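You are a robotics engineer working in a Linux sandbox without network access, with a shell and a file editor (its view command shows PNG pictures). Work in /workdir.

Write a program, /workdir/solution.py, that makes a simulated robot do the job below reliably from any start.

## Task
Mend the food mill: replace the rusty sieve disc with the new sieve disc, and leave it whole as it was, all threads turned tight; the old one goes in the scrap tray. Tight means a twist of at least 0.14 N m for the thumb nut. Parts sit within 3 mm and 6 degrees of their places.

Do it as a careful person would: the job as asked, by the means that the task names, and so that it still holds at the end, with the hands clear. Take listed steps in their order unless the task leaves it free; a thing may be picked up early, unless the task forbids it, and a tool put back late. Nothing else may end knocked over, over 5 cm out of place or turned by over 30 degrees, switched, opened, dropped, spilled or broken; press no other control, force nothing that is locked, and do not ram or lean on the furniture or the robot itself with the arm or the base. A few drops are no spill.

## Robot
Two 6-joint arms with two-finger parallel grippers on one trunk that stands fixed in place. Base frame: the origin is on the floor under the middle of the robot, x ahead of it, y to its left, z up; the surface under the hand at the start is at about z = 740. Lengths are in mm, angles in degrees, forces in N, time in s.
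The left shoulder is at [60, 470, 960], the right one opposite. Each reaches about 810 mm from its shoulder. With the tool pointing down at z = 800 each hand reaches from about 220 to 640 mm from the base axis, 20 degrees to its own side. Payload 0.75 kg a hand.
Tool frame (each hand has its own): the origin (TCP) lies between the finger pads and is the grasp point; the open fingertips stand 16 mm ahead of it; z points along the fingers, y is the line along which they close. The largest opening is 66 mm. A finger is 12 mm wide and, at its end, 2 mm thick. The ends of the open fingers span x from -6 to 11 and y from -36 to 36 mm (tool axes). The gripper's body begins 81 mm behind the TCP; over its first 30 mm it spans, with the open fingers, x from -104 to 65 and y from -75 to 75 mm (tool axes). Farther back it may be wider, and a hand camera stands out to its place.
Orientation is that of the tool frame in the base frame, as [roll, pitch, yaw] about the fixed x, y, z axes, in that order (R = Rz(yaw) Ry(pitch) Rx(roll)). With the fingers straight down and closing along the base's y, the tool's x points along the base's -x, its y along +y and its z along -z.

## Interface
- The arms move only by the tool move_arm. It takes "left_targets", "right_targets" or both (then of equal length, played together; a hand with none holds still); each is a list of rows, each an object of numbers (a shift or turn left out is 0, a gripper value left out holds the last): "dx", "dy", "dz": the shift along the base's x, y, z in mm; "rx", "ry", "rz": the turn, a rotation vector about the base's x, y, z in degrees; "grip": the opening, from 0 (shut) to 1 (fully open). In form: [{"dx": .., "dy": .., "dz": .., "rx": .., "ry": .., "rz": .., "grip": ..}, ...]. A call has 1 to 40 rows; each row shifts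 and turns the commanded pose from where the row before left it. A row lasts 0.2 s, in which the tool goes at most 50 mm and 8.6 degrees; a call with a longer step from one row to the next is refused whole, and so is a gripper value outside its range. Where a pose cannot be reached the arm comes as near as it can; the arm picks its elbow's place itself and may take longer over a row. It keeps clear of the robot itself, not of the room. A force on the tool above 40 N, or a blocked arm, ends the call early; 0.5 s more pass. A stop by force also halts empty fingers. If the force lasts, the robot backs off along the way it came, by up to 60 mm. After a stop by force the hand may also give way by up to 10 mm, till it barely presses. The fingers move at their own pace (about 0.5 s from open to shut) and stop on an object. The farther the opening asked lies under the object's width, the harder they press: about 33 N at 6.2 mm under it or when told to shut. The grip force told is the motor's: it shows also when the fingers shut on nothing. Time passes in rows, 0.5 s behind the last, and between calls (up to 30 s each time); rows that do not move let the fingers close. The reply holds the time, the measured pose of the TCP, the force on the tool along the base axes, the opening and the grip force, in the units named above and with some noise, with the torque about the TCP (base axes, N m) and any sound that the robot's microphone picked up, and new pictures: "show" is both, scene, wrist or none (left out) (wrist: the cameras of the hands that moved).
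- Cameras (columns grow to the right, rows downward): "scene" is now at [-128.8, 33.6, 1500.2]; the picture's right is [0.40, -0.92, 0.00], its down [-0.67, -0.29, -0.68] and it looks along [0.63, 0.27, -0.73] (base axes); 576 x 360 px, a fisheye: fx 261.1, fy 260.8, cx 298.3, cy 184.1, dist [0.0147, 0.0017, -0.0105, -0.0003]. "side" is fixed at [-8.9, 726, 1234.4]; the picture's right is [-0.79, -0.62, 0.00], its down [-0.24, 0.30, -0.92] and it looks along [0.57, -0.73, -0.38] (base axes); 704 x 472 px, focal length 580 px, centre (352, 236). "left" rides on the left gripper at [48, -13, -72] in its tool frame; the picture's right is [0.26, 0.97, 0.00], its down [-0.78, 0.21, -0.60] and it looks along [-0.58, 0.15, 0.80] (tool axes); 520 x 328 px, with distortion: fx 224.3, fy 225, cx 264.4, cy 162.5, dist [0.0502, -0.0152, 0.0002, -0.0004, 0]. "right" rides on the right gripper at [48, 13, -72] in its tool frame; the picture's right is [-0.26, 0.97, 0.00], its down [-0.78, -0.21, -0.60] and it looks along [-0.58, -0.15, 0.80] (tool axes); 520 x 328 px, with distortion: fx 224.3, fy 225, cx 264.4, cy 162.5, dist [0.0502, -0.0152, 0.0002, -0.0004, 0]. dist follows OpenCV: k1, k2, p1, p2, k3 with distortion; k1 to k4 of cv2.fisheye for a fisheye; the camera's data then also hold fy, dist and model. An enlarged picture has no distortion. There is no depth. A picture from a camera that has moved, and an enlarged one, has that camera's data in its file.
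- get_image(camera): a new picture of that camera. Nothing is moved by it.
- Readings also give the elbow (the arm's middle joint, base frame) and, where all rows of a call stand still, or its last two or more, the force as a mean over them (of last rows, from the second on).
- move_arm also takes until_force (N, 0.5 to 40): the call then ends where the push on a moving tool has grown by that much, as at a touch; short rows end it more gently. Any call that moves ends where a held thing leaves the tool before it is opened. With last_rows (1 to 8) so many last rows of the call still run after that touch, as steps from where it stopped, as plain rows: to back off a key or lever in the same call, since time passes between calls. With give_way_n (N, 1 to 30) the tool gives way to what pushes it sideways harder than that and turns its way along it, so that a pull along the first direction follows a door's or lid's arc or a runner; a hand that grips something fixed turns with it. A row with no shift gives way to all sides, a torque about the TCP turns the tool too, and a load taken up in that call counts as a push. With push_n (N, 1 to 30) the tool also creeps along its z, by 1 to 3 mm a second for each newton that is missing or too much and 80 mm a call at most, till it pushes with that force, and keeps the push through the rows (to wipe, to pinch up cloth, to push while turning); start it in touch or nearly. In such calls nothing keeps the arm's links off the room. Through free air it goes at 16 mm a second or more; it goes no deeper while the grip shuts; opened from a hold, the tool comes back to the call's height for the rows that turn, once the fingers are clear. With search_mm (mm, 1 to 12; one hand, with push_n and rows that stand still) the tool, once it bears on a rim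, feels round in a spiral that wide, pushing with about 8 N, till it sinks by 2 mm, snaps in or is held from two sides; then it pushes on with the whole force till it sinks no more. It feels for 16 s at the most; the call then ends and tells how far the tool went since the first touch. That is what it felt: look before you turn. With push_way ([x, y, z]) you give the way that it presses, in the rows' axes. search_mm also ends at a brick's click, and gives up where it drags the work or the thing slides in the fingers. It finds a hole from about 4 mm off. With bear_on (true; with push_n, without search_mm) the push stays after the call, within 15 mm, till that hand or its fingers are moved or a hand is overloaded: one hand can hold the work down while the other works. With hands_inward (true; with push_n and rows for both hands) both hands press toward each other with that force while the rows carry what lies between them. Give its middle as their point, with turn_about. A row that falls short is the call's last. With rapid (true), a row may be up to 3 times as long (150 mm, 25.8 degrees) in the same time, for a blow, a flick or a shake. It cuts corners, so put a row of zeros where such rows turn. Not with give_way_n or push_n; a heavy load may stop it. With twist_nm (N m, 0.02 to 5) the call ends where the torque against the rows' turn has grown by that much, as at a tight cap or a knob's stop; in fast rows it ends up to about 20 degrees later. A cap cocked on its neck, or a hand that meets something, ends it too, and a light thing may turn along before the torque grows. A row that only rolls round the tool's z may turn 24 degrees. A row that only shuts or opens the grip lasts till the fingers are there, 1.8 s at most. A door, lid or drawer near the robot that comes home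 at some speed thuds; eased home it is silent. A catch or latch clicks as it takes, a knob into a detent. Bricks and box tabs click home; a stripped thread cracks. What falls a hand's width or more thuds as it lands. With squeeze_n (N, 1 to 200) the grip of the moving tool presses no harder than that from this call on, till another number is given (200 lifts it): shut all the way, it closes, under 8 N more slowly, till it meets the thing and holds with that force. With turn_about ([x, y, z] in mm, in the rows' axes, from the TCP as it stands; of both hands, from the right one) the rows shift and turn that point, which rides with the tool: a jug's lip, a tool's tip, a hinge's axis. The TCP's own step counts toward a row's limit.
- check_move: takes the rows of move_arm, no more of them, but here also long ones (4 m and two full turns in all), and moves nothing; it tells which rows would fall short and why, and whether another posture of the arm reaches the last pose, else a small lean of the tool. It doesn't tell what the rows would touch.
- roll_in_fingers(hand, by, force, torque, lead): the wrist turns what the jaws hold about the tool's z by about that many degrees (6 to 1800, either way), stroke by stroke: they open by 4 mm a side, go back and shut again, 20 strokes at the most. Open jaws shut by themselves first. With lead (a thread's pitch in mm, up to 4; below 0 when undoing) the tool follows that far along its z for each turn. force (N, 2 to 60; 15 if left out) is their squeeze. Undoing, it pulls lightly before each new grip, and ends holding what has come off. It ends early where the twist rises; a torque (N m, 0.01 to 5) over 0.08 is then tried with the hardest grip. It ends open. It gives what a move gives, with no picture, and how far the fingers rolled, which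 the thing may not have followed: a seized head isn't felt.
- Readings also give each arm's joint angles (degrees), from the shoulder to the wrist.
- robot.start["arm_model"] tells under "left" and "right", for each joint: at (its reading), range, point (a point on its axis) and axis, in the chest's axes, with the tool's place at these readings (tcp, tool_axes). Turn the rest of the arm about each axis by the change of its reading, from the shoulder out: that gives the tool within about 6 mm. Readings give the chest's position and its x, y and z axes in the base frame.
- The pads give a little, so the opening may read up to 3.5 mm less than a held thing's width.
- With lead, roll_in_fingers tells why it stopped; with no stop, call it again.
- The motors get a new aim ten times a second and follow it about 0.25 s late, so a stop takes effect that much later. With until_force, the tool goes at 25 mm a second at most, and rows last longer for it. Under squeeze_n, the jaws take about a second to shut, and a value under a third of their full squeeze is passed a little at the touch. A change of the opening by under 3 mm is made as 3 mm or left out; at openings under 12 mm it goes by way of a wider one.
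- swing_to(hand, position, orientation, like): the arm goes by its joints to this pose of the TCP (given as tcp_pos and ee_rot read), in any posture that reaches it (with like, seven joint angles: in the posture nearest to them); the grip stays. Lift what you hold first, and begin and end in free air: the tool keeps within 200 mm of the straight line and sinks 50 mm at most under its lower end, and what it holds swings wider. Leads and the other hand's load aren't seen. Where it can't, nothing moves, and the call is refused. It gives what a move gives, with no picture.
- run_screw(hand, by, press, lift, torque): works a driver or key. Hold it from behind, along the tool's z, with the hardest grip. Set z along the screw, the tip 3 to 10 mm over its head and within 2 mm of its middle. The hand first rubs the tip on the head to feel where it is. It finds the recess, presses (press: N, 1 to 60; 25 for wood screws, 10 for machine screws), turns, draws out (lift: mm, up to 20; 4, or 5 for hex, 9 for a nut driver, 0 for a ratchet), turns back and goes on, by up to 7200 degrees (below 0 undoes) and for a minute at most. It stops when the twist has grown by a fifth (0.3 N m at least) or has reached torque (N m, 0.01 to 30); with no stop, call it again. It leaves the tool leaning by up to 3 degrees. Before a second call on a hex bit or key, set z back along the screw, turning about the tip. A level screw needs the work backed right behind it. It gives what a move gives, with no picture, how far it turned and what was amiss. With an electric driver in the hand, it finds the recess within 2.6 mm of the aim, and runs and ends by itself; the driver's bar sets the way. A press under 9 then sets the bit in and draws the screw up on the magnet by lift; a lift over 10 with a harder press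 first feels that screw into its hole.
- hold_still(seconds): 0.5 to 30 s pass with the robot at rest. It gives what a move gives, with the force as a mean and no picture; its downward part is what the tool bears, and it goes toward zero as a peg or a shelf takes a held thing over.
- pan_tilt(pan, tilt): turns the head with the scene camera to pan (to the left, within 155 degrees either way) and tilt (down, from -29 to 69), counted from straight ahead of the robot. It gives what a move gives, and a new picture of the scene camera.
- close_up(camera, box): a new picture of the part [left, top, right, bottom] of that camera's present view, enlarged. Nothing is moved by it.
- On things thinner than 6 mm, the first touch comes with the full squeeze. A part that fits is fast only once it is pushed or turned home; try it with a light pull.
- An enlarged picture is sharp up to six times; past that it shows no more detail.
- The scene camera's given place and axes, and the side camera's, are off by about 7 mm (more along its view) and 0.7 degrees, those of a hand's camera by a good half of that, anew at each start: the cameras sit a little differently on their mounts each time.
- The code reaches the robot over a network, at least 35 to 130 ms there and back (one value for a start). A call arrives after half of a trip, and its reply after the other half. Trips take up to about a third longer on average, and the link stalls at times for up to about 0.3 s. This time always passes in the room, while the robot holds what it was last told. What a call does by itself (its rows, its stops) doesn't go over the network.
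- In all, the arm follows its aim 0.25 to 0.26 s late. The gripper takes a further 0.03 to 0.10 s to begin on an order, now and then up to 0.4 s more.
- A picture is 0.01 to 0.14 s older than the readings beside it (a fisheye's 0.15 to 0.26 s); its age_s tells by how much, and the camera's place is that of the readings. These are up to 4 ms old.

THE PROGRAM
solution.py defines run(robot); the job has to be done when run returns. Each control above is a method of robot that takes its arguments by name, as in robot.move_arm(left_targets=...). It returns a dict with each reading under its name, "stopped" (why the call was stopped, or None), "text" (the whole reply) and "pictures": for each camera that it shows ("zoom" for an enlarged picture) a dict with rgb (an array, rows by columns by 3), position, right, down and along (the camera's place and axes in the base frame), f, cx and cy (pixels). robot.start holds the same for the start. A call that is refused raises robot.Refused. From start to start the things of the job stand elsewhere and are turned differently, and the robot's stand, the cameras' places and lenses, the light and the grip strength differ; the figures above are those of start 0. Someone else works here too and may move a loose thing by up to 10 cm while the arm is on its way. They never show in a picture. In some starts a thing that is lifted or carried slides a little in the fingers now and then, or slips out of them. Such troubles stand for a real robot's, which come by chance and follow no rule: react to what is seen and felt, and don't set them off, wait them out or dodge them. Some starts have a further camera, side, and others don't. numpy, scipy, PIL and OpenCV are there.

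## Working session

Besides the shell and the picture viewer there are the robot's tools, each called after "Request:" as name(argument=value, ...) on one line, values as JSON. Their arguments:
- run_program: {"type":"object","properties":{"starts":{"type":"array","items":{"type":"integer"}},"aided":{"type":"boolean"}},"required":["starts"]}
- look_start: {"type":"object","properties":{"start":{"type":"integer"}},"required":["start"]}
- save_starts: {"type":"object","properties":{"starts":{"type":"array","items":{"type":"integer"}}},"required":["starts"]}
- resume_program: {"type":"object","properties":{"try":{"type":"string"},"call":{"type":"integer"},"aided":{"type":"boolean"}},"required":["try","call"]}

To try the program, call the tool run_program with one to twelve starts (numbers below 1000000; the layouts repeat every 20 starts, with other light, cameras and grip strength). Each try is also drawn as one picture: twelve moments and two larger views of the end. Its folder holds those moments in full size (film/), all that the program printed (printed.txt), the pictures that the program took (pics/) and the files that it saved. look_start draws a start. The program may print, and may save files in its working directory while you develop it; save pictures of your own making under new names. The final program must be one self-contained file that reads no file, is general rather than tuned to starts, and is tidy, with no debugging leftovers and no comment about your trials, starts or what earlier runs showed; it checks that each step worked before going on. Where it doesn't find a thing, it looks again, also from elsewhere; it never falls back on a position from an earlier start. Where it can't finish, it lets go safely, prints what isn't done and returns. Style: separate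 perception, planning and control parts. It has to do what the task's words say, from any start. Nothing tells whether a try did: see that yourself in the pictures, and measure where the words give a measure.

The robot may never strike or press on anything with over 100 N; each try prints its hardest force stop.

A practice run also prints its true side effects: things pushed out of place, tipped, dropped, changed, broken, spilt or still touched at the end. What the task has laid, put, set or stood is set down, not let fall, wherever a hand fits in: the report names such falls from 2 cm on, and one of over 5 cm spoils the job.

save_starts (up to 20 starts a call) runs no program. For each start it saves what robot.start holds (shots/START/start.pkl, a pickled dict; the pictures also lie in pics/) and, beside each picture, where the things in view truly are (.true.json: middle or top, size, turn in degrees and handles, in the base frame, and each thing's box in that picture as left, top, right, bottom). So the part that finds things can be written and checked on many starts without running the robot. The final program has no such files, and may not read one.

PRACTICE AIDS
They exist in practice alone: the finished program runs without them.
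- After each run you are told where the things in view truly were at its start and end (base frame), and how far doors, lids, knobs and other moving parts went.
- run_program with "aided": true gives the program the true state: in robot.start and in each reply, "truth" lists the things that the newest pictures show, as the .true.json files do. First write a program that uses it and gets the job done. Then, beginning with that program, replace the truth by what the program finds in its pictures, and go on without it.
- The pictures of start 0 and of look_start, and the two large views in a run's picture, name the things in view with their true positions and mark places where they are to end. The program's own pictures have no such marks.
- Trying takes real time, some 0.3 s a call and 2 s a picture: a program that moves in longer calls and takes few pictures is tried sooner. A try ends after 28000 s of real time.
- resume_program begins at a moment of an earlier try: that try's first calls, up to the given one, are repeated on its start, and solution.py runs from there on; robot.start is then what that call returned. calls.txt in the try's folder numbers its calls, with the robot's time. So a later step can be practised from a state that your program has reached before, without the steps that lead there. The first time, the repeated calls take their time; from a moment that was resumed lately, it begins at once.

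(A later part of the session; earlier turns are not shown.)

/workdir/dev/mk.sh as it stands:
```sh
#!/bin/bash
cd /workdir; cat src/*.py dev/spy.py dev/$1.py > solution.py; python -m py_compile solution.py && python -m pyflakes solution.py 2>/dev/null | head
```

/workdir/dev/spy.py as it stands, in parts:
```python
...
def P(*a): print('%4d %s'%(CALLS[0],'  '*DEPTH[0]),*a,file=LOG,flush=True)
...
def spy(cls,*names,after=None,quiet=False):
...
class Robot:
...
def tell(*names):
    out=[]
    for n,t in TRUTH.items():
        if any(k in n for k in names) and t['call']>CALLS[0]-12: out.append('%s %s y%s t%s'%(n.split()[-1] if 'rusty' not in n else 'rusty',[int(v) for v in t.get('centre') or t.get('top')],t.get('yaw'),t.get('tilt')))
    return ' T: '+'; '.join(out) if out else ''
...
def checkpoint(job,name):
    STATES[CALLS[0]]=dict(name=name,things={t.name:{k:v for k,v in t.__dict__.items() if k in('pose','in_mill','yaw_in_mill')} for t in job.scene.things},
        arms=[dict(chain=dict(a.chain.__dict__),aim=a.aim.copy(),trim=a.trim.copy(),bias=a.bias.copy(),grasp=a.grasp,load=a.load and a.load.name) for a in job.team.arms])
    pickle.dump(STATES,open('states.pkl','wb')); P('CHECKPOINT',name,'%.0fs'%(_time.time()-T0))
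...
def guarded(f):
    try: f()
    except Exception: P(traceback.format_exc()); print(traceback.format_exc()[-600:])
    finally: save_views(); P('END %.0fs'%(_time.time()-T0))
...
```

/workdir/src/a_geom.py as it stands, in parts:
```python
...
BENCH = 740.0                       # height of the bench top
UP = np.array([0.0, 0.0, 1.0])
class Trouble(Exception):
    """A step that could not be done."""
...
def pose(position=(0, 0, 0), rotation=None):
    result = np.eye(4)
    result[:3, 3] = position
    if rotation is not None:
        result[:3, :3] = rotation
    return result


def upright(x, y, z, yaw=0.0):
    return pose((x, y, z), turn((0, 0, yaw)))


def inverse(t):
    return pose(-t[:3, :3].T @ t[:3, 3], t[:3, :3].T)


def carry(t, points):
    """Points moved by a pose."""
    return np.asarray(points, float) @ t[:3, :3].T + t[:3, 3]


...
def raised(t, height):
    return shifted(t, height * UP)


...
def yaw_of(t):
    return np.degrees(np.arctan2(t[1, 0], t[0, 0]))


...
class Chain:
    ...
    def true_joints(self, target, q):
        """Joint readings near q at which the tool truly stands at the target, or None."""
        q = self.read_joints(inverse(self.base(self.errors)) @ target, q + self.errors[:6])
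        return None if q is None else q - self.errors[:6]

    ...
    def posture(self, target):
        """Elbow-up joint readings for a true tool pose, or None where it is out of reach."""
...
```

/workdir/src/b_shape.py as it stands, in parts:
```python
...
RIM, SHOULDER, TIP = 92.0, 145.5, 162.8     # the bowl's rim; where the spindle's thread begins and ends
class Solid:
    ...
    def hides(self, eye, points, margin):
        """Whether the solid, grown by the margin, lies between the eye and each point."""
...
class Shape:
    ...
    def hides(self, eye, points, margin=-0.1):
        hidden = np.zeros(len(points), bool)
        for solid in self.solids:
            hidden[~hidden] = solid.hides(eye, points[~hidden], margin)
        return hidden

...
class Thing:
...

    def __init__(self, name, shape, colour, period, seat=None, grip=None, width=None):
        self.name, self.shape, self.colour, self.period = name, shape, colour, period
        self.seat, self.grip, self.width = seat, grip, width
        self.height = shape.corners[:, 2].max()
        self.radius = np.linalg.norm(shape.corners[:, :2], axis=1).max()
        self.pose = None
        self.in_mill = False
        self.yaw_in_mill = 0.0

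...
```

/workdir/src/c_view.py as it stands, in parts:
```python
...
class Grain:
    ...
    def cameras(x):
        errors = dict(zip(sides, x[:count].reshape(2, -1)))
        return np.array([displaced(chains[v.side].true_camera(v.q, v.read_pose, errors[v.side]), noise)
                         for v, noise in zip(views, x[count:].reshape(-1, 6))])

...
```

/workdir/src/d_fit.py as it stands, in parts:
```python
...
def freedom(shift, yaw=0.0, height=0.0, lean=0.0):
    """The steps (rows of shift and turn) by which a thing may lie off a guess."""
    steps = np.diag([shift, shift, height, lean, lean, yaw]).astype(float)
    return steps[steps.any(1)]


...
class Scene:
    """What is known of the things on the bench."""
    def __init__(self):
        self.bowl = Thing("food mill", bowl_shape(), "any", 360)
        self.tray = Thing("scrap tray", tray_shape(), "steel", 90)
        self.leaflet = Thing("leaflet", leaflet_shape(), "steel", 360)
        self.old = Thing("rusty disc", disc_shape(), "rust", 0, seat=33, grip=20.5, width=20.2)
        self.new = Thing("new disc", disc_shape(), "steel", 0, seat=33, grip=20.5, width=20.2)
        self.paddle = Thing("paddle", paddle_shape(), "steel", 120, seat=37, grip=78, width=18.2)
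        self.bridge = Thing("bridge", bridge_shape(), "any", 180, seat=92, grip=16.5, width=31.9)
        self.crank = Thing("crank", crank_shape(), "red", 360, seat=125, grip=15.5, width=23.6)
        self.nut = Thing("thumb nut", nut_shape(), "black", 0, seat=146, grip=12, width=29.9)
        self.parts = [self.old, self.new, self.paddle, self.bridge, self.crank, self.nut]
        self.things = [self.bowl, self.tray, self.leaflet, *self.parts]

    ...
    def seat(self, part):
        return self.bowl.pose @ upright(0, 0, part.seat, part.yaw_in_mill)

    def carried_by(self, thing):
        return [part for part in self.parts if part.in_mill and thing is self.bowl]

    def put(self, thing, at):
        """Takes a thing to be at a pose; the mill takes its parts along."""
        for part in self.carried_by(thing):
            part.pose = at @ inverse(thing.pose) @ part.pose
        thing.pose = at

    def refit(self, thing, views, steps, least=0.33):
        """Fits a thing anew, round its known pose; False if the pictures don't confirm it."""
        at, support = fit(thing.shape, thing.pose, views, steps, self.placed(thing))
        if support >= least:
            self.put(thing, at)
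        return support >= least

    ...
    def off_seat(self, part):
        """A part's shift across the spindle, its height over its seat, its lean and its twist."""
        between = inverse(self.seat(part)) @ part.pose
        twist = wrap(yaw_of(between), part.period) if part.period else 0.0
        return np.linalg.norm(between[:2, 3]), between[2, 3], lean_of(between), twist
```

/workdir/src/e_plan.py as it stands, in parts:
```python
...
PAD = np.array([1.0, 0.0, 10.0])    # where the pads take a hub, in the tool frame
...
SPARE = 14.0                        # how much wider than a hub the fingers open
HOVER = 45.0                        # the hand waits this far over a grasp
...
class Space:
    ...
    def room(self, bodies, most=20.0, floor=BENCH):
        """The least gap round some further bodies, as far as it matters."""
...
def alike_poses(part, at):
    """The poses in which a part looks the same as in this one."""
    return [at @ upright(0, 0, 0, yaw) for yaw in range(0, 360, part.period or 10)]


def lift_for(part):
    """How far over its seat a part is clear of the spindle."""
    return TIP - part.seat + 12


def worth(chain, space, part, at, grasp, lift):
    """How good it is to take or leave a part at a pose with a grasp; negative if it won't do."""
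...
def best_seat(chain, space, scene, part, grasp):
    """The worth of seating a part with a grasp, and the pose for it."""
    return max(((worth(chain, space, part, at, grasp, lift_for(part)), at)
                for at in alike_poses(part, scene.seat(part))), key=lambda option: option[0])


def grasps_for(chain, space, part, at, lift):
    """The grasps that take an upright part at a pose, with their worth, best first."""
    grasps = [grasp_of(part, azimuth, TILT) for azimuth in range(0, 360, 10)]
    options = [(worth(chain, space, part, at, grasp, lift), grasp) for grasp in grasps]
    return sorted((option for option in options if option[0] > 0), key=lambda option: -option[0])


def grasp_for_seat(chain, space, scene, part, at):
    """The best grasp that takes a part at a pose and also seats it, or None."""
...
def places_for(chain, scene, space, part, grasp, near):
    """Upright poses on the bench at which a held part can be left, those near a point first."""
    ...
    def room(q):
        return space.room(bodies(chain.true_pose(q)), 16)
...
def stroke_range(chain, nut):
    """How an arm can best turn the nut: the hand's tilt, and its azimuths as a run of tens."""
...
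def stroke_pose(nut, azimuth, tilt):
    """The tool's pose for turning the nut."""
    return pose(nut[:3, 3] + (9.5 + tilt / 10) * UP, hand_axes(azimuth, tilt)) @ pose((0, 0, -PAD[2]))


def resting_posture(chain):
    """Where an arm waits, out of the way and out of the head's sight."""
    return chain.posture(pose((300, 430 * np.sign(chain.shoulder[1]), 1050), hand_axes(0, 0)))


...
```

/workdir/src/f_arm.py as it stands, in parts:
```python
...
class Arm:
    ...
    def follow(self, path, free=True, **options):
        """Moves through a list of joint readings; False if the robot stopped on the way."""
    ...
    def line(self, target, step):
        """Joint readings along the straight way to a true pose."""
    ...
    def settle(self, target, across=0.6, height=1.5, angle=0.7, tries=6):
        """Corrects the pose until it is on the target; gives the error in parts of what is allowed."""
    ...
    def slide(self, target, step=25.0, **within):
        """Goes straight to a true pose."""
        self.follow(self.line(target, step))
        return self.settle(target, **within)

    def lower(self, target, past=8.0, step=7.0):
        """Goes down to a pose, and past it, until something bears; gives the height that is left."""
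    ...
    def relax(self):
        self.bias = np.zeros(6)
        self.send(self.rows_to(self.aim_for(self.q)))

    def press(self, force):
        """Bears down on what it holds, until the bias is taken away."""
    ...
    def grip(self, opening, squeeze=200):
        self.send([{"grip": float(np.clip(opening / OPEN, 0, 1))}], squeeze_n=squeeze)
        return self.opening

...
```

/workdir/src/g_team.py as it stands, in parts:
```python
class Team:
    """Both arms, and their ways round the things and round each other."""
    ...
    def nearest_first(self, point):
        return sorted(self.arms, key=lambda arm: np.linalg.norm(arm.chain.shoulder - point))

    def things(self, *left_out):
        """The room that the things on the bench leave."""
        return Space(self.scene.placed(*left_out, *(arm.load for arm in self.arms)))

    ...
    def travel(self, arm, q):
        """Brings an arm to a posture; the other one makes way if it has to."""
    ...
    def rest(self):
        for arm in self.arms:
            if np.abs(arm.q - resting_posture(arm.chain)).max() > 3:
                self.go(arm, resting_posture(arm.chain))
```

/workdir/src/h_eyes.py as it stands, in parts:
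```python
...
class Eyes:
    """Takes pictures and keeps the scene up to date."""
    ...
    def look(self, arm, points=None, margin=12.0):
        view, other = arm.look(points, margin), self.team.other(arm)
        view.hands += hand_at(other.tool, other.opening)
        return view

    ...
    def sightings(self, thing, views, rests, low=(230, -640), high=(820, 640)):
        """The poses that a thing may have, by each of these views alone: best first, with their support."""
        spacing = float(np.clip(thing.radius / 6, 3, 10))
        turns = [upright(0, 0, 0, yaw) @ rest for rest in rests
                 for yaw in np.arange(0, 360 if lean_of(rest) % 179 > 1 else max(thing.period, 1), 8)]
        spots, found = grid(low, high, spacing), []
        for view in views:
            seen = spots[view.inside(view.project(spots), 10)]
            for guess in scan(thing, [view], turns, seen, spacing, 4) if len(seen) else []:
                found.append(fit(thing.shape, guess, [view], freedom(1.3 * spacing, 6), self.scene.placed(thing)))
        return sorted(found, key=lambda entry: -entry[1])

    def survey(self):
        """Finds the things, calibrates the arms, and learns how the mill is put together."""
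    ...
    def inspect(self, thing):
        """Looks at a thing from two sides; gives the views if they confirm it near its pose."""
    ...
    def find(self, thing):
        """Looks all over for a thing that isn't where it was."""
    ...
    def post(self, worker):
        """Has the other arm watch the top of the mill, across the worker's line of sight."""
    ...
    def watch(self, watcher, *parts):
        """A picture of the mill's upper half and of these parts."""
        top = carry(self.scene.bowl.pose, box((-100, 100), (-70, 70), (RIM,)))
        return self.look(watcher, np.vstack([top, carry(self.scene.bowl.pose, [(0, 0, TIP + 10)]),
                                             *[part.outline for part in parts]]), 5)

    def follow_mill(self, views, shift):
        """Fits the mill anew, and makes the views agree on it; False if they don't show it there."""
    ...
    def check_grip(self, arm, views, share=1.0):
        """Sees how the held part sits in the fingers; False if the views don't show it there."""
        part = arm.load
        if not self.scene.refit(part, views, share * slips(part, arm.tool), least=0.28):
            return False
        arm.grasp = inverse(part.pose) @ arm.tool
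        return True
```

View /tmp/m.png

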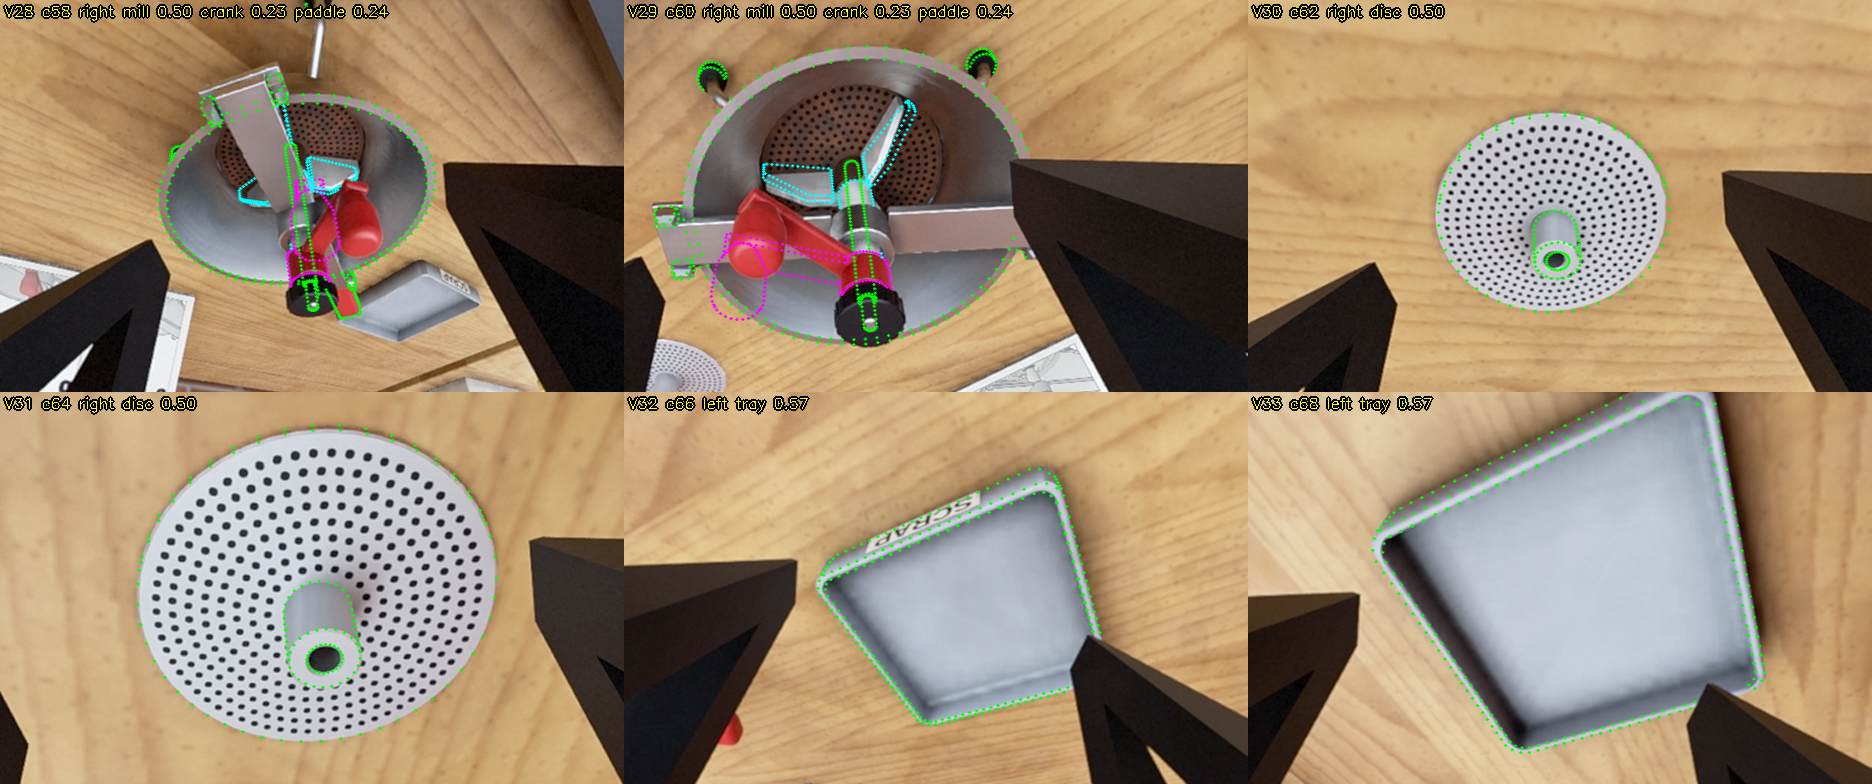

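```bash
cd /workdir && cat > src/i_hand.py <<'E'


# =============================================================================
# Control: taking, leaving and seating parts
# =============================================================================

def standing(part):
    """A part's pose without the little lean that it may have."""
    return upright(*carry(part.pose, (0, 0, part.grip)) - part.grip * UP, yaw_of(part.pose))


class Handler:
    """Moves parts between the mill and the bench, guided by the cameras."""

    def __init__(self, team, eyes, scene):
        self.team, self.eyes, self.scene = team, eyes, scene

    def hover_over(self, part):
        """How far over its grasp a hand can safely look at a part."""
        return max(HOVER, TIP + 22 - part.seat - part.grip) if part.in_mill else HOVER + 15

    def locate(self, arm, part, shift):
        """Sees from where the hand is whether a part is at its place, and just where."""
        scene = self.scene
        if not part.in_mill:
            return scene.refit(part, [self.eyes.look(arm, part.outline, shift + 5)], freedom(shift, 6, 2))
        view = self.eyes.look(arm, scene.bowl.outline, 0)
        if not self.eyes.follow_mill([view], shift):
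            return False
        scene.refit(part, [view], freedom(1.5, 6, 2, 4))
        return True

    def pick(self, arm, part, grasp):
        """Takes a part by its hub and lifts it clear. False if it isn't where it was."""
        arm.focus = PAD
        self.team.travel(arm, arm.chain.posture(raised(standing(part) @ grasp, self.hover_over(part))))
        if not self.locate(arm, part, 8):
            return False
        arm.grip(part.width + SPARE)
        arm.slide(raised(standing(part) @ grasp, 24), 15, across=1.5, height=3, angle=1.5)
        there = self.locate(arm, part, 3)
        if there:
            arm.slide(raised(standing(part) @ grasp, 8), 8, across=1.0, height=3, angle=1.0)
            there = arm.slide(standing(part) @ grasp, 8) < 4 and abs(arm.grip(0) - part.width + 1) < 2.5
        if not there:
            self.withdraw(arm, part)
            return False
        arm.load, arm.grasp = part, grasp
        self.lift(arm)
        return True

    def lift(self, arm):
        """Draws the held part straight up, off the spindle or the bench."""
        part, start = arm.load, arm.tool
        height = lift_for(part) - self.scene.off_seat(part)[1] if part.in_mill else HOVER
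        for rise_to in np.linspace(0, height, int(height / 25) + 2)[1:]:
            arm.follow(arm.line(raised(start, rise_to), 6), free=False)
        part.in_mill = False

    def withdraw(self, arm, part):
        """Opens the fingers and takes them up, away from a part."""
        arm.load = None
        arm.grip(part.width + SPARE)
        arm.follow(arm.line(raised(arm.tool, self.hover_over(part)), 10))

    def feel_grip(self, arm):
        """Looks how the held part sits in the fingers."""
        view = self.eyes.look(arm, arm.load.outline, 15)
        return self.eyes.check_grip(arm, [view]) or self.eyes.check_grip(arm, [view], 2.0)

    def put_down(self, arm, at):
        """Sets the held part down at a pose and lets go."""
        part = arm.load
        self.team.travel(arm, arm.chain.posture(raised(at @ arm.grasp, HOVER)))
        self.feel_grip(arm)
        arm.focus = inverse(arm.grasp)[:3, 3]
        arm.slide(raised(at @ arm.grasp, 12), 10, across=2, height=3, angle=1)
        arm.lower(at @ arm.grasp)
        self.withdraw(arm, part)
        part.pose = upright(*part.pose[:2, 3], at[2, 3], yaw_of(part.pose))

    def align(self, arm, goal, height):
        """Brings the held part in line with the spindle, at a height over its seat."""
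        part, watcher = arm.load, self.eyes.post(arm)
        for attempt in range(4):
            views = [self.eyes.look(arm, np.vstack([self.scene.bowl.outline, part.outline]), 0),
                     self.eyes.watch(watcher, part)]
            if not self.eyes.follow_mill(views, 3):
                return False
            if not (self.eyes.check_grip(arm, views, 0.5) or self.eyes.check_grip(arm, views, 1.5)):
                raise Trouble(f"the {part.name} can't be seen in the fingers")
            arm.focus = carry(inverse(arm.grasp), (0, 0, part.bore))
            error = arm.error(goal(height))
            if np.linalg.norm(error[:2]) < 0.5 and np.linalg.norm(error[3:]) < 1.0:
                break
            arm.settle(goal(height), across=0.4, height=2.5, angle=0.6)
            if np.linalg.norm(error[:2]) < 1.5 and np.linalg.norm(error[3:]) < 2.0:
                break
        return True

    def thread_on(self, arm, variant):
        """Lowers the held part over the spindle onto its seat. False if the mill isn't where it was."""
        part = arm.load

        def goal(height):
            return raised(self.scene.seat(part) @ variant, height) @ arm.grasp

        self.team.travel(arm, arm.chain.posture(goal(lift_for(part))))
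        self.feel_grip(arm)
        gates, setbacks = list(part.gates), 0
        arm.slide(goal(lift_for(part)), 10, across=1.5, height=3, angle=1.5)
        height = lift_for(part)
        while True:
            if not self.align(arm, goal, height):
                return False
            gates = [gate for gate in gates if gate + 6 < height]
            stop = gates[0] + 5 if gates else part.rest
            left = arm.lower(goal(stop), past=0 if gates else 6)
            if left < 3 and not gates:
                return True
            setbacks += left >= 3
            if setbacks > 6:
                raise Trouble(f"the {part.name} doesn't go onto its seat")
            height = stop + left + (6 if left >= 3 else 0)
            if left >= 3:
                arm.follow(arm.line(goal(height), 6), free=False)
E
cat > src/j_nut.py <<'E'


class NutDriver:
    """Turns the thumb nut stroke by stroke, bearing down on it so that the mill stays put."""

    PRESS = 7.0

    def __init__(self, team, eyes, scene):
        self.team, self.eyes, self.scene, self.nut = team, eyes, scene, scene.nut
        self.arm = self.tilt = self.azimuths = None

    def plan(self):
        """Chooses the arm, and the sweep of its strokes."""
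        top = raised(self.scene.seat(self.nut), self.nut.rest)
        options = [(*stroke_range(arm.chain, top), arm) for arm in self.team.nearest_first(top[:3, 3])]
        options = [option for option in options if option[1]]
        if not options:
            raise Trouble("no arm can turn the thumb nut")
        self.tilt, self.azimuths, self.arm = max(options, key=lambda option: len(option[1]) // 4 - option[0])

    def tool_at(self, azimuth):
        return stroke_pose(self.nut.pose, azimuth, self.tilt)

    def measure(self):
        """The nut's height over its seat, as the other hand sees it; None if the mill has gone."""
        scene, nut = self.scene, self.nut
        view = self.eyes.watch(self.eyes.post(self.arm))
        if not self.eyes.follow_mill([view], 4):
            return None
        height = scene.off_seat(nut)[1]
        nut.pose = raised(scene.seat(nut), height)
        scene.refit(nut, [view], np.diag([0.3, 0.3, 3, 0, 0, 0])[:3], least=0.2)
        return scene.off_seat(nut)[1]

    def grasp(self, azimuth, squeeze):
        """Centres the open fingers on the nut by the hand's own camera, and shuts them."""
        arm, known = self.arm, self.nut.pose
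        arm.focus = np.zeros(3)
        self.scene.refit(self.nut, [self.eyes.look(arm, self.nut.outline, 8)], freedom(3, 0, 2), least=0.25)
        arm.settle(self.tool_at(azimuth), across=0.5, height=1.2, angle=0.7)
        self.nut.pose = known
        if abs(arm.grip(0, squeeze) - self.nut.width + 1) > 2.5:
            raise Trouble("the fingers have missed the thumb nut")

    def sweep(self, start, end, step):
        """Joint readings that turn the hand, as it stands, about the spindle."""
        arm, path = self.arm, [self.arm.q]
        origin = arm.tool @ inverse(self.tool_at(start))
        for azimuth in np.linspace(start, end, int(abs(end - start) / step) + 2)[1:]:
            path.append(arm.chain.true_joints(origin @ self.tool_at(azimuth), path[-1]))
            if path[-1] is None:
                raise Trouble("the arm can't follow the thumb nut round")
        return path[1:]

    def let_go(self, start, end):
        """Opens the fingers, and turns them back for the next stroke."""
        self.arm.relax()
        self.arm.grip(self.nut.width + 12)
        self.arm.follow(self.sweep(start, end, 23))

    def approach(self, azimuth):
        """Brings the open fingers round the nut. False if the mill isn't where it was."""
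        arm = self.arm
        self.team.travel(arm, arm.chain.posture(raised(self.tool_at(azimuth), 35)))
        if self.measure() is None:
            return False
        arm.grip(self.nut.width + 12)
        self.scene.refit(self.nut, [self.eyes.look(arm, self.nut.outline, 10)], freedom(5, 0, 2), least=0.25)
        arm.slide(raised(self.tool_at(azimuth), 15), 10, across=1.0, height=3, angle=1.0)
        arm.slide(self.tool_at(azimuth), 8)
        return True

    def unscrew(self):
        """Undoes the nut until it rises no more, and lifts it off."""
        self.plan()
        arm, start, end = self.arm, self.azimuths[0], self.azimuths[-1]
        if not self.approach(start):
            return False
        heights = [self.measure()]
        while len(heights) < 4 or heights[-1] < 3 or heights[-1] - heights[-3] > 0.0018 * 2 * (end - start):
            if len(heights) * (end - start) > 15 * 360:
                raise Trouble("the thumb nut doesn't come loose")
            tight = heights[-1] < 0.4
            self.grasp(start, 30 if tight else 12)
            arm.press(self.PRESS + 3 * tight)
            if tight:
                arm.follow(self.sweep(start, start + 40, 4), free=False)
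            arm.follow(self.sweep(start + 40 * tight, end, 23), free=False)
            self.let_go(end, start)
            heights.append(self.measure())
            if heights[-1] is None:
                return False
        return True
E
cat > src/k_job.py <<'E'


# =============================================================================
# The job
# =============================================================================

class Job:
    """The steps of mending the mill."""

    def __init__(self, robot):
        self.scene = Scene()
        self.team = Team(robot, self.scene)
        self.eyes = Eyes(robot, self.team, self.scene)
        self.handler = Handler(self.team, self.eyes, self.scene)
        self.driver = NutDriver(self.team, self.eyes, self.scene)

    def take(self, part, choose):
        """Picks a part up with the arm and grasp that a function chooses, looking for it if need be."""
        for _ in range(4):
            arm, grasp = choose(part)
            if self.handler.pick(arm, part, grasp):
                return arm
            self.eyes.find(self.scene.bowl if part.in_mill else part)
        raise Trouble(f"the {part.name} could not be picked up")

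    def easiest(self, part, arms=None):
        lift = lift_for(part) if part.in_mill else HOVER
        for arm in arms or self.team.arms:
            options = grasps_for(arm.chain, self.team.things(part), part, standing(part), lift)
            if options:
                return arm, options[0][1]
        raise Trouble(f"the {part.name} is out of reach")

    def fit_for_seat(self, part):
        for arm in self.team.arms:
            grasp = grasp_for_seat(arm.chain, self.team.things(part), self.scene, part, standing(part))
            if grasp is not None:
                return arm, grasp
        raise Trouble(f"the {part.name} can't be taken so that it goes into the mill")

    def lay_aside(self, arm, near, suits=lambda at: True):
        part = arm.load
        at = next(filter(suits, places_for(arm.chain, self.scene, self.team.things(), part, arm.grasp, near)), None)
        if at is None:
            raise Trouble(f"there is no room for the {part.name}")
        self.handler.put_down(arm, at)

    def remove(self, part):
        arm = self.take(part, (lambda part: self.easiest(part, [self.driver.arm])) if part is self.scene.nut
                        else self.easiest)
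        self.lay_aside(arm, self.scene.bowl.pose[:3, 3] + (0, 200 * np.sign(arm.chain.shoulder[1]), 0))

    def scrap(self):
        scene, team, old = self.scene, self.team, self.scene.old
        bearer = team.nearest_first(scene.tray.pose[:3, 3])[0]
        self.eyes.inspect(scene.tray) or self.eyes.find(scene.tray)
        arm = self.take(old, lambda part: self.easiest(part, [bearer, team.other(bearer)]))
        if arm is not bearer:
            space = team.things()
            self.lay_aside(arm, np.array([300, 0, BENCH]), lambda at: (
                np.linalg.norm((at[:3, 3] - bearer.chain.shoulder)[:2]) < 660
                and grasps_for(bearer.chain, space, old, at, HOVER)))
            team.travel(arm, resting_posture(arm.chain))
            self.take(old, lambda part: self.easiest(part, [bearer]))
        space = team.things()
        at = max(alike_poses(old, raised(scene.tray.pose, 4)),
                 key=lambda at: worth(bearer.chain, space, old, at, bearer.grasp, HOVER))
        self.handler.put_down(bearer, at)

    def install(self, part):
        arm = self.take(part, self.fit_for_seat)
        _, at = best_seat(arm.chain, self.team.things(), self.scene, part, arm.grasp)
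        while not self.handler.thread_on(arm, inverse(self.scene.seat(part)) @ at):
            self.eyes.find(self.scene.bowl)
        part.in_mill = True
        self.handler.withdraw(arm, part)
        self.handler.locate(arm, part, 3)
E
python - <<'E'
def sub(f,a,b,n=1):
    s=open(f).read(); assert s.count(a)>=1,(f,a); open(f,'w').write(s.replace(a,b) if n==0 else s.replace(a,b,n))
sub('src/b_shape.py','''    def __init__(self, name, shape, colour, period, seat=None, grip=None, width=None):
        self.name, self.shape, self.colour, self.period = name, shape, colour, period
        self.seat, self.grip, self.width = seat, grip, width
''','''    def __init__(self, name, shape, colour, period, seat=0, grip=0, width=0, bore=0, rest=0, passes=(TIP, SHOULDER)):
        self.name, self.shape, self.colour, self.period = name, shape, colour, period
        self.seat, self.grip, self.width, self.bore, self.rest = seat, grip, width, bore, rest
        self.gates = [height - seat - bore for height in passes]
''')
sub('src/d_fit.py','grip=78, width=18.2)','grip=78, width=18.2, bore=22.7)')
sub('src/d_fit.py','grip=16.5, width=31.9)','grip=16.5, width=31.9,\n                            passes=(125, 103))')
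sub('src/d_fit.py','grip=12, width=29.9)','grip=12, width=29.9, rest=6,\n                         passes=(TIP,))')
sub('src/h_eyes.py','''        return sorted(found, key=lambda entry: -entry[1])
''','''        others = self.team.things(thing, *self.scene.carried_by(thing))
        return sorted((entry for entry in found if others.room([(thing.shape, entry[0])], 5, 0) > -4
                       and not self.scene.covered(thing, entry[0])), key=lambda entry: -entry[1])
''')
sub('src/d_fit.py','''    def put(self, thing, at):''','''    def covered(self, thing, at):
        """Whether the head could take the mill or the leaflet for a thing at this pose."""
        eye, middle = np.array([-130.0, 0.0, 1500.0]), carry(at, thing.shape.corners.mean(0))
        return any(other.shape.hides(carry(inverse(other.pose), eye), carry(inverse(other.pose), [middle]), 3)[0]
                   for other in (self.bowl, self.leaflet) if other is not thing and other.pose is not None)

    def put(self, thing, at):''')
E
cat >> dev/spy.py <<'E'
spy(Handler,'pick','put_down','align','thread_on','locate','feel_grip',after=lambda s,*a:'')
spy(Handler,'withdraw','lift',quiet=True,after=lambda s,arm,*a:'F%s'%arm.force)
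spy(NutDriver,'unscrew','approach','grasp','tighten','screw_on')
spy(NutDriver,'measure',quiet=True,after=lambda s,*a:tell('bowl','nut','crank'))
spy(Job,'take','lay_aside','scrap','remove','install',after=lambda s,*a:tell(*([a[0].name.split()[-1]] if a and isinstance(a[0],Thing) else []),'bowl'))
E
cat > dev/m_job.py <<'E'
def run(robot):
    robot=Robot(robot); job=JOB[0]=Job(robot); sc=job.scene
    def go():
        job.eyes.survey(); checkpoint(job,'surveyed')
        job.driver.unscrew(); job.driver.arm.follow(job.driver.arm.line(raised(job.driver.arm.tool,25),10)); checkpoint(job,'unscrewed')
        for p in (sc.nut,sc.crank,sc.bridge,sc.paddle): job.remove(p); checkpoint(job,'removed '+p.name)
        job.scrap(); checkpoint(job,'scrapped')
        for p in (sc.new,sc.paddle,sc.bridge,sc.crank,sc.nut): job.install(p); P('OFF',sc.off_seat(p)); checkpoint(job,'installed '+p.name)
        job.team.rest()
    guarded(go)
E
dev/mk.sh m_job
```

```text
(no output)
```

Request:
run_program(starts=[1,7,15,0], aided=true)

```text
start 1: the program ran to its end; ended at 205 s after 91 calls; force stops 0; side effects: none; picture: runs/021_start1/film.png
truly, at the start (base frame, mm): food mill bowl middle [381.0, 5.0, 821.0], turned -121.0 degrees; sieve disc middle [454.0, -295.0, 753.0], turned -134.0 degrees; mill paddle middle [347.0, -43.0, 821.0], turned -121.0 degrees; mill bridge middle [353.0, -33.0, 843.0], turned -121.0 degrees; mill crank middle [327.0, -42.0, 883.0], turned -161.0 degrees; thumb nut middle [353.0, -33.0, 894.0], turned -121.0 degrees; rusty sieve disc middle [353.0, -33.0, 786.0], turned -121.0 degrees; scrap tray top [475.0, 295.0, 744.0], turned -90.0 degrees; scrap tray middle [475.0, 295.0, 752.0], turned -90.0 degrees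; leaflet middle [735.0, -155.0, 873.0], turned -83.0 degrees
truly, at the end (base frame, mm): food mill bowl middle [380.0, 4.0, 821.0], turned -121.0 degrees; sieve disc middle [454.0, -295.0, 753.0], turned -134.0 degrees; mill paddle middle [347.0, -44.0, 821.0], turned -121.0 degrees; mill bridge middle [352.0, -34.0, 843.0], turned -121.0 degrees; mill crank middle [327.0, -44.0, 883.0], turned -158.0 degrees; thumb nut middle [353.0, -33.0, 894.0], turned -120.0 degrees; rusty sieve disc middle [353.0, -33.0, 786.0], turned -121.0 degrees; scrap tray top [475.0, 295.0, 744.0], turned -90.0 degrees; scrap tray middle [475.0, 295.0, 752.0], turned -90.0 degrees; leaflet middle [735.0, -155.0, 873.0], turned -83.0 degrees
ob.driver.arm.follow(job.driver.arm.line(raised(job.driver.arm.tool,25),10)); checkpoint(job,'unscrewed')
    ~~~~~~~~~~~~~~~~~~^^
  File "solution.py", line 1823, in g
    try: r=f(self,*a,**k)
           ~^^^^^^^^^^^^^
  File "solution.py", line 1712, in unscrew
    self.grasp(start, 30 if tight else 12)
    ~~~~~~~~~~^^^^^^^^^^^^^^^^^^^^^^^^^^^^
  File "solution.py", line 1823, in g
    try: r=f(self,*a,**k)
           ~^^^^^^^^^^^^^
  File "solution.py", line 1671, in grasp
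    raise Trouble("the fingers have missed the thumb nut")
<run_path>.Trouble: the fingers have missed the thumb nut

start 7: the program ran to its end; ended at 638 s after 275 calls; force stops 0; side effects: fm bowl is still touched; fm bridge is still touched; fm nut is still touched; picture: runs/021_start7/film.png
truly, at the start (base frame, mm): food mill bowl middle [381.0, -92.0, 821.0], turned -103.0 degrees; sieve disc middle [393.0, -417.0, 753.0], turned -165.0 degrees; mill paddle middle [365.0, -148.0, 821.0], turned -103.0 degrees; mill bridge middle [367.0, -136.0, 843.0], turned -103.0 degrees; mill crank middle [345.0, -154.0, 883.0], turned -142.0 degrees; thumb nut middle [367.0, -136.0, 894.0], turned -103.0 degrees; rusty sieve disc middle [367.0, -136.0, 786.0], turned -103.0 degrees; scrap tray top [425.0, 195.0, 744.0], turned -90.0 degrees; scrap tray middle [425.0, 195.0, 752.0], turned -90.0 degrees; leaflet middle [690.0, -67.0, 873.0], turned -90.0 degrees
truly, at the end (base frame, mm): food mill bowl middle [394.0, -122.0, 819.0], turned -99.0 degrees; sieve disc middle [393.0, -417.0, 753.0], turned -165.0 degrees; mill paddle middle [383.0, -176.0, 837.0], turned -98.0 degrees; mill bridge middle [389.0, -158.0, 854.0], turned -99.0 degrees; mill crank middle [416.0, -129.0, 883.0], turned 46.0 degrees; thumb nut middle [401.0, -144.0, 908.0], turned 38.0 degrees; rusty sieve disc middle [376.0, -174.0, 800.0], turned -99.0 degrees; scrap tray top [425.0, 195.0, 744.0], turned -90.0 degrees; scrap tray middle [425.0, 195.0, 752.0], turned -90.0 degrees; leaflet middle [690.0, -67.0, 873.0], turned -90.0 degrees
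siest(part, [self.driver.arm])) if part is self.scene.nut
                    else self.easiest)
  File "solution.py", line 1823, in g
    try: r=f(self,*a,**k)
           ~^^^^^^^^^^^^^
  File "solution.py", line 1744, in take
    self.eyes.find(self.scene.bowl if part.in_mill else part)
    ~~~~~~~~~~~~~~^^^^^^^^^^^^^^^^^^^^^^^^^^^^^^^^^^^^^^^^^^^
  File "solution.py", line 1823, in g
    try: r=f(self,*a,**k)
           ~^^^^^^^^^^^^^
  File "solution.py", line 1460, in find
    raise Trouble(f"the {thing.name} is nowhere to be seen")
<run_path>.Trouble: the food mill is nowhere to be seen

start 15: the program ran to its end; ended at 830 s after 391 calls; force stops 0; side effects: fm sieve old is still touched; picture: runs/021_start15/film.png
truly, at the start (base frame, mm): food mill bowl middle [364.0, -108.0, 821.0], turned -88.0 degrees; sieve disc middle [301.0, -399.0, 753.0], turned -35.0 degrees; mill paddle middle [363.0, -166.0, 821.0], turned -88.0 degrees; mill bridge middle [362.0, -154.0, 843.0], turned -88.0 degrees; mill crank middle [345.0, -177.0, 883.0], turned -127.0 degrees; thumb nut middle [362.0, -154.0, 894.0], turned -88.0 degrees; rusty sieve disc middle [362.0, -154.0, 786.0], turned -88.0 degrees; scrap tray top [475.0, 195.0, 744.0], turned -90.0 degrees; scrap tray middle [475.0, 195.0, 752.0], turned -90.0 degrees; leaflet middle [628.0, -137.0, 873.0], turned -94.0 degrees
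truly, at the end (base frame, mm): food mill bowl middle [365.0, -108.0, 821.0], turned -87.0 degrees; sieve disc middle [301.0, -399.0, 753.0], turned -35.0 degrees; mill paddle middle [592.0, -474.0, 784.0], turned -169.0 degrees; mill bridge middle [399.0, -549.0, 751.0], turned -163.0 degrees; mill crank middle [463.0, -426.0, 759.0], turned 123.0 degrees; thumb nut middle [423.0, -327.0, 748.0], turned 163.0 degrees; rusty sieve disc middle [337.0, 74.0, 796.0], turned 178.0 degrees; scrap tray top [475.0, 195.0, 744.0], turned -90.0 degrees; scrap tray middle [475.0, 195.0, 752.0], turned -90.0 degrees; leaflet middle [628.0, -137.0, 873.0], turned -94.0 degrees
solution.py", line 1576, in put_down
    self.team.travel(arm, arm.chain.posture(raised(at @ arm.grasp, HOVER)))
    ~~~~~~~~~~~~~~~~^^^^^^^^^^^^^^^^^^^^^^^^^^^^^^^^^^^^^^^^^^^^^^^^^^^^^^^
  File "solution.py", line 1353, in travel
    self.go(arm, q)
    ~~~~~~~^^^^^^^^
  File "solution.py", line 1358, in go
    if not arm.follow(route(arm.chain, space, arm.bodies, arm.q, q)):
                      ~~~~~^^^^^^^^^^^^^^^^^^^^^^^^^^^^^^^^^^^^^^^^
  File "solution.py", line 1056, in route
    raise Trouble("there is no clear way for the arm")
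<run_path>.Trouble: there is no clear way for the arm

start 0: the program ran to its end; ended at 475 s after 199 calls; force stops 1, the hardest at 49 N; side effects: fm crank is still touched; fm nut is still touched; picture: runs/021_start0/film.png
truly, at the start (base frame, mm): food mill bowl middle [439.0, -46.0, 821.0], turned -48.0 degrees; sieve disc middle [534.0, -342.0, 753.0], turned 177.0 degrees; mill paddle middle [475.0, -92.0, 821.0], turned -48.0 degrees; mill bridge middle [467.0, -83.0, 843.0], turned -48.0 degrees; mill crank middle [468.0, -112.0, 883.0], turned -88.0 degrees; thumb nut middle [467.0, -83.0, 894.0], turned -48.0 degrees; rusty sieve disc middle [467.0, -83.0, 786.0], turned -48.0 degrees; scrap tray top [525.0, 295.0, 744.0], turned -90.0 degrees
truly, at the end (base frame, mm): food mill bowl middle [467.0, -244.0, 822.0], turned -118.0 degrees; sieve disc middle [538.0, -340.0, 753.0], turned 178.0 degrees; mill paddle middle [437.0, -293.0, 824.0], turned -118.0 degrees; mill bridge middle [443.0, -283.0, 845.0], turned -117.0 degrees; mill crank middle [421.0, -298.0, 886.0], turned -146.0 degrees; thumb nut middle [444.0, -282.0, 901.0], turned -137.0 degrees; rusty sieve disc middle [442.0, -284.0, 788.0], turned -118.0 degrees; scrap tray top [525.0, 295.0, 744.0], turned -90.0 degrees; scrap tray middle [525.0, 295.0, 752.0], turned -90.0 degrees; leaflet middle [734.0, 58.0, 873.0], turned -93.0 degrees
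asp, HOVER)))
    ~~~~~~~~~~~~~~~~^^^^^^^^^^^^^^^^^^^^^^^^^^^^^^^^^^^^^^^^^^^^^^^^^^^^^^^
  File "solution.py", line 1353, in travel
    self.go(arm, q)
    ~~~~~~~^^^^^^^^
  File "solution.py", line 1358, in go
    if not arm.follow(route(arm.chain, space, arm.bodies, arm.q, q)):
           ~~~~~~~~~~^^^^^^^^^^^^^^^^^^^^^^^^^^^^^^^^^^^^^^^^^^^^^^^
  File "solution.py", line 1209, in follow
    if not self.send(rows, **options):
           ~~~~~~~~~^^^^^^^^^^^^^^^^^
  File "solution.py", line 1179, in send
    raise Dropped(part)
<run_path>.Dropped: <<run_path>.Thing object at 0x7f4f3bd0ed50>
```

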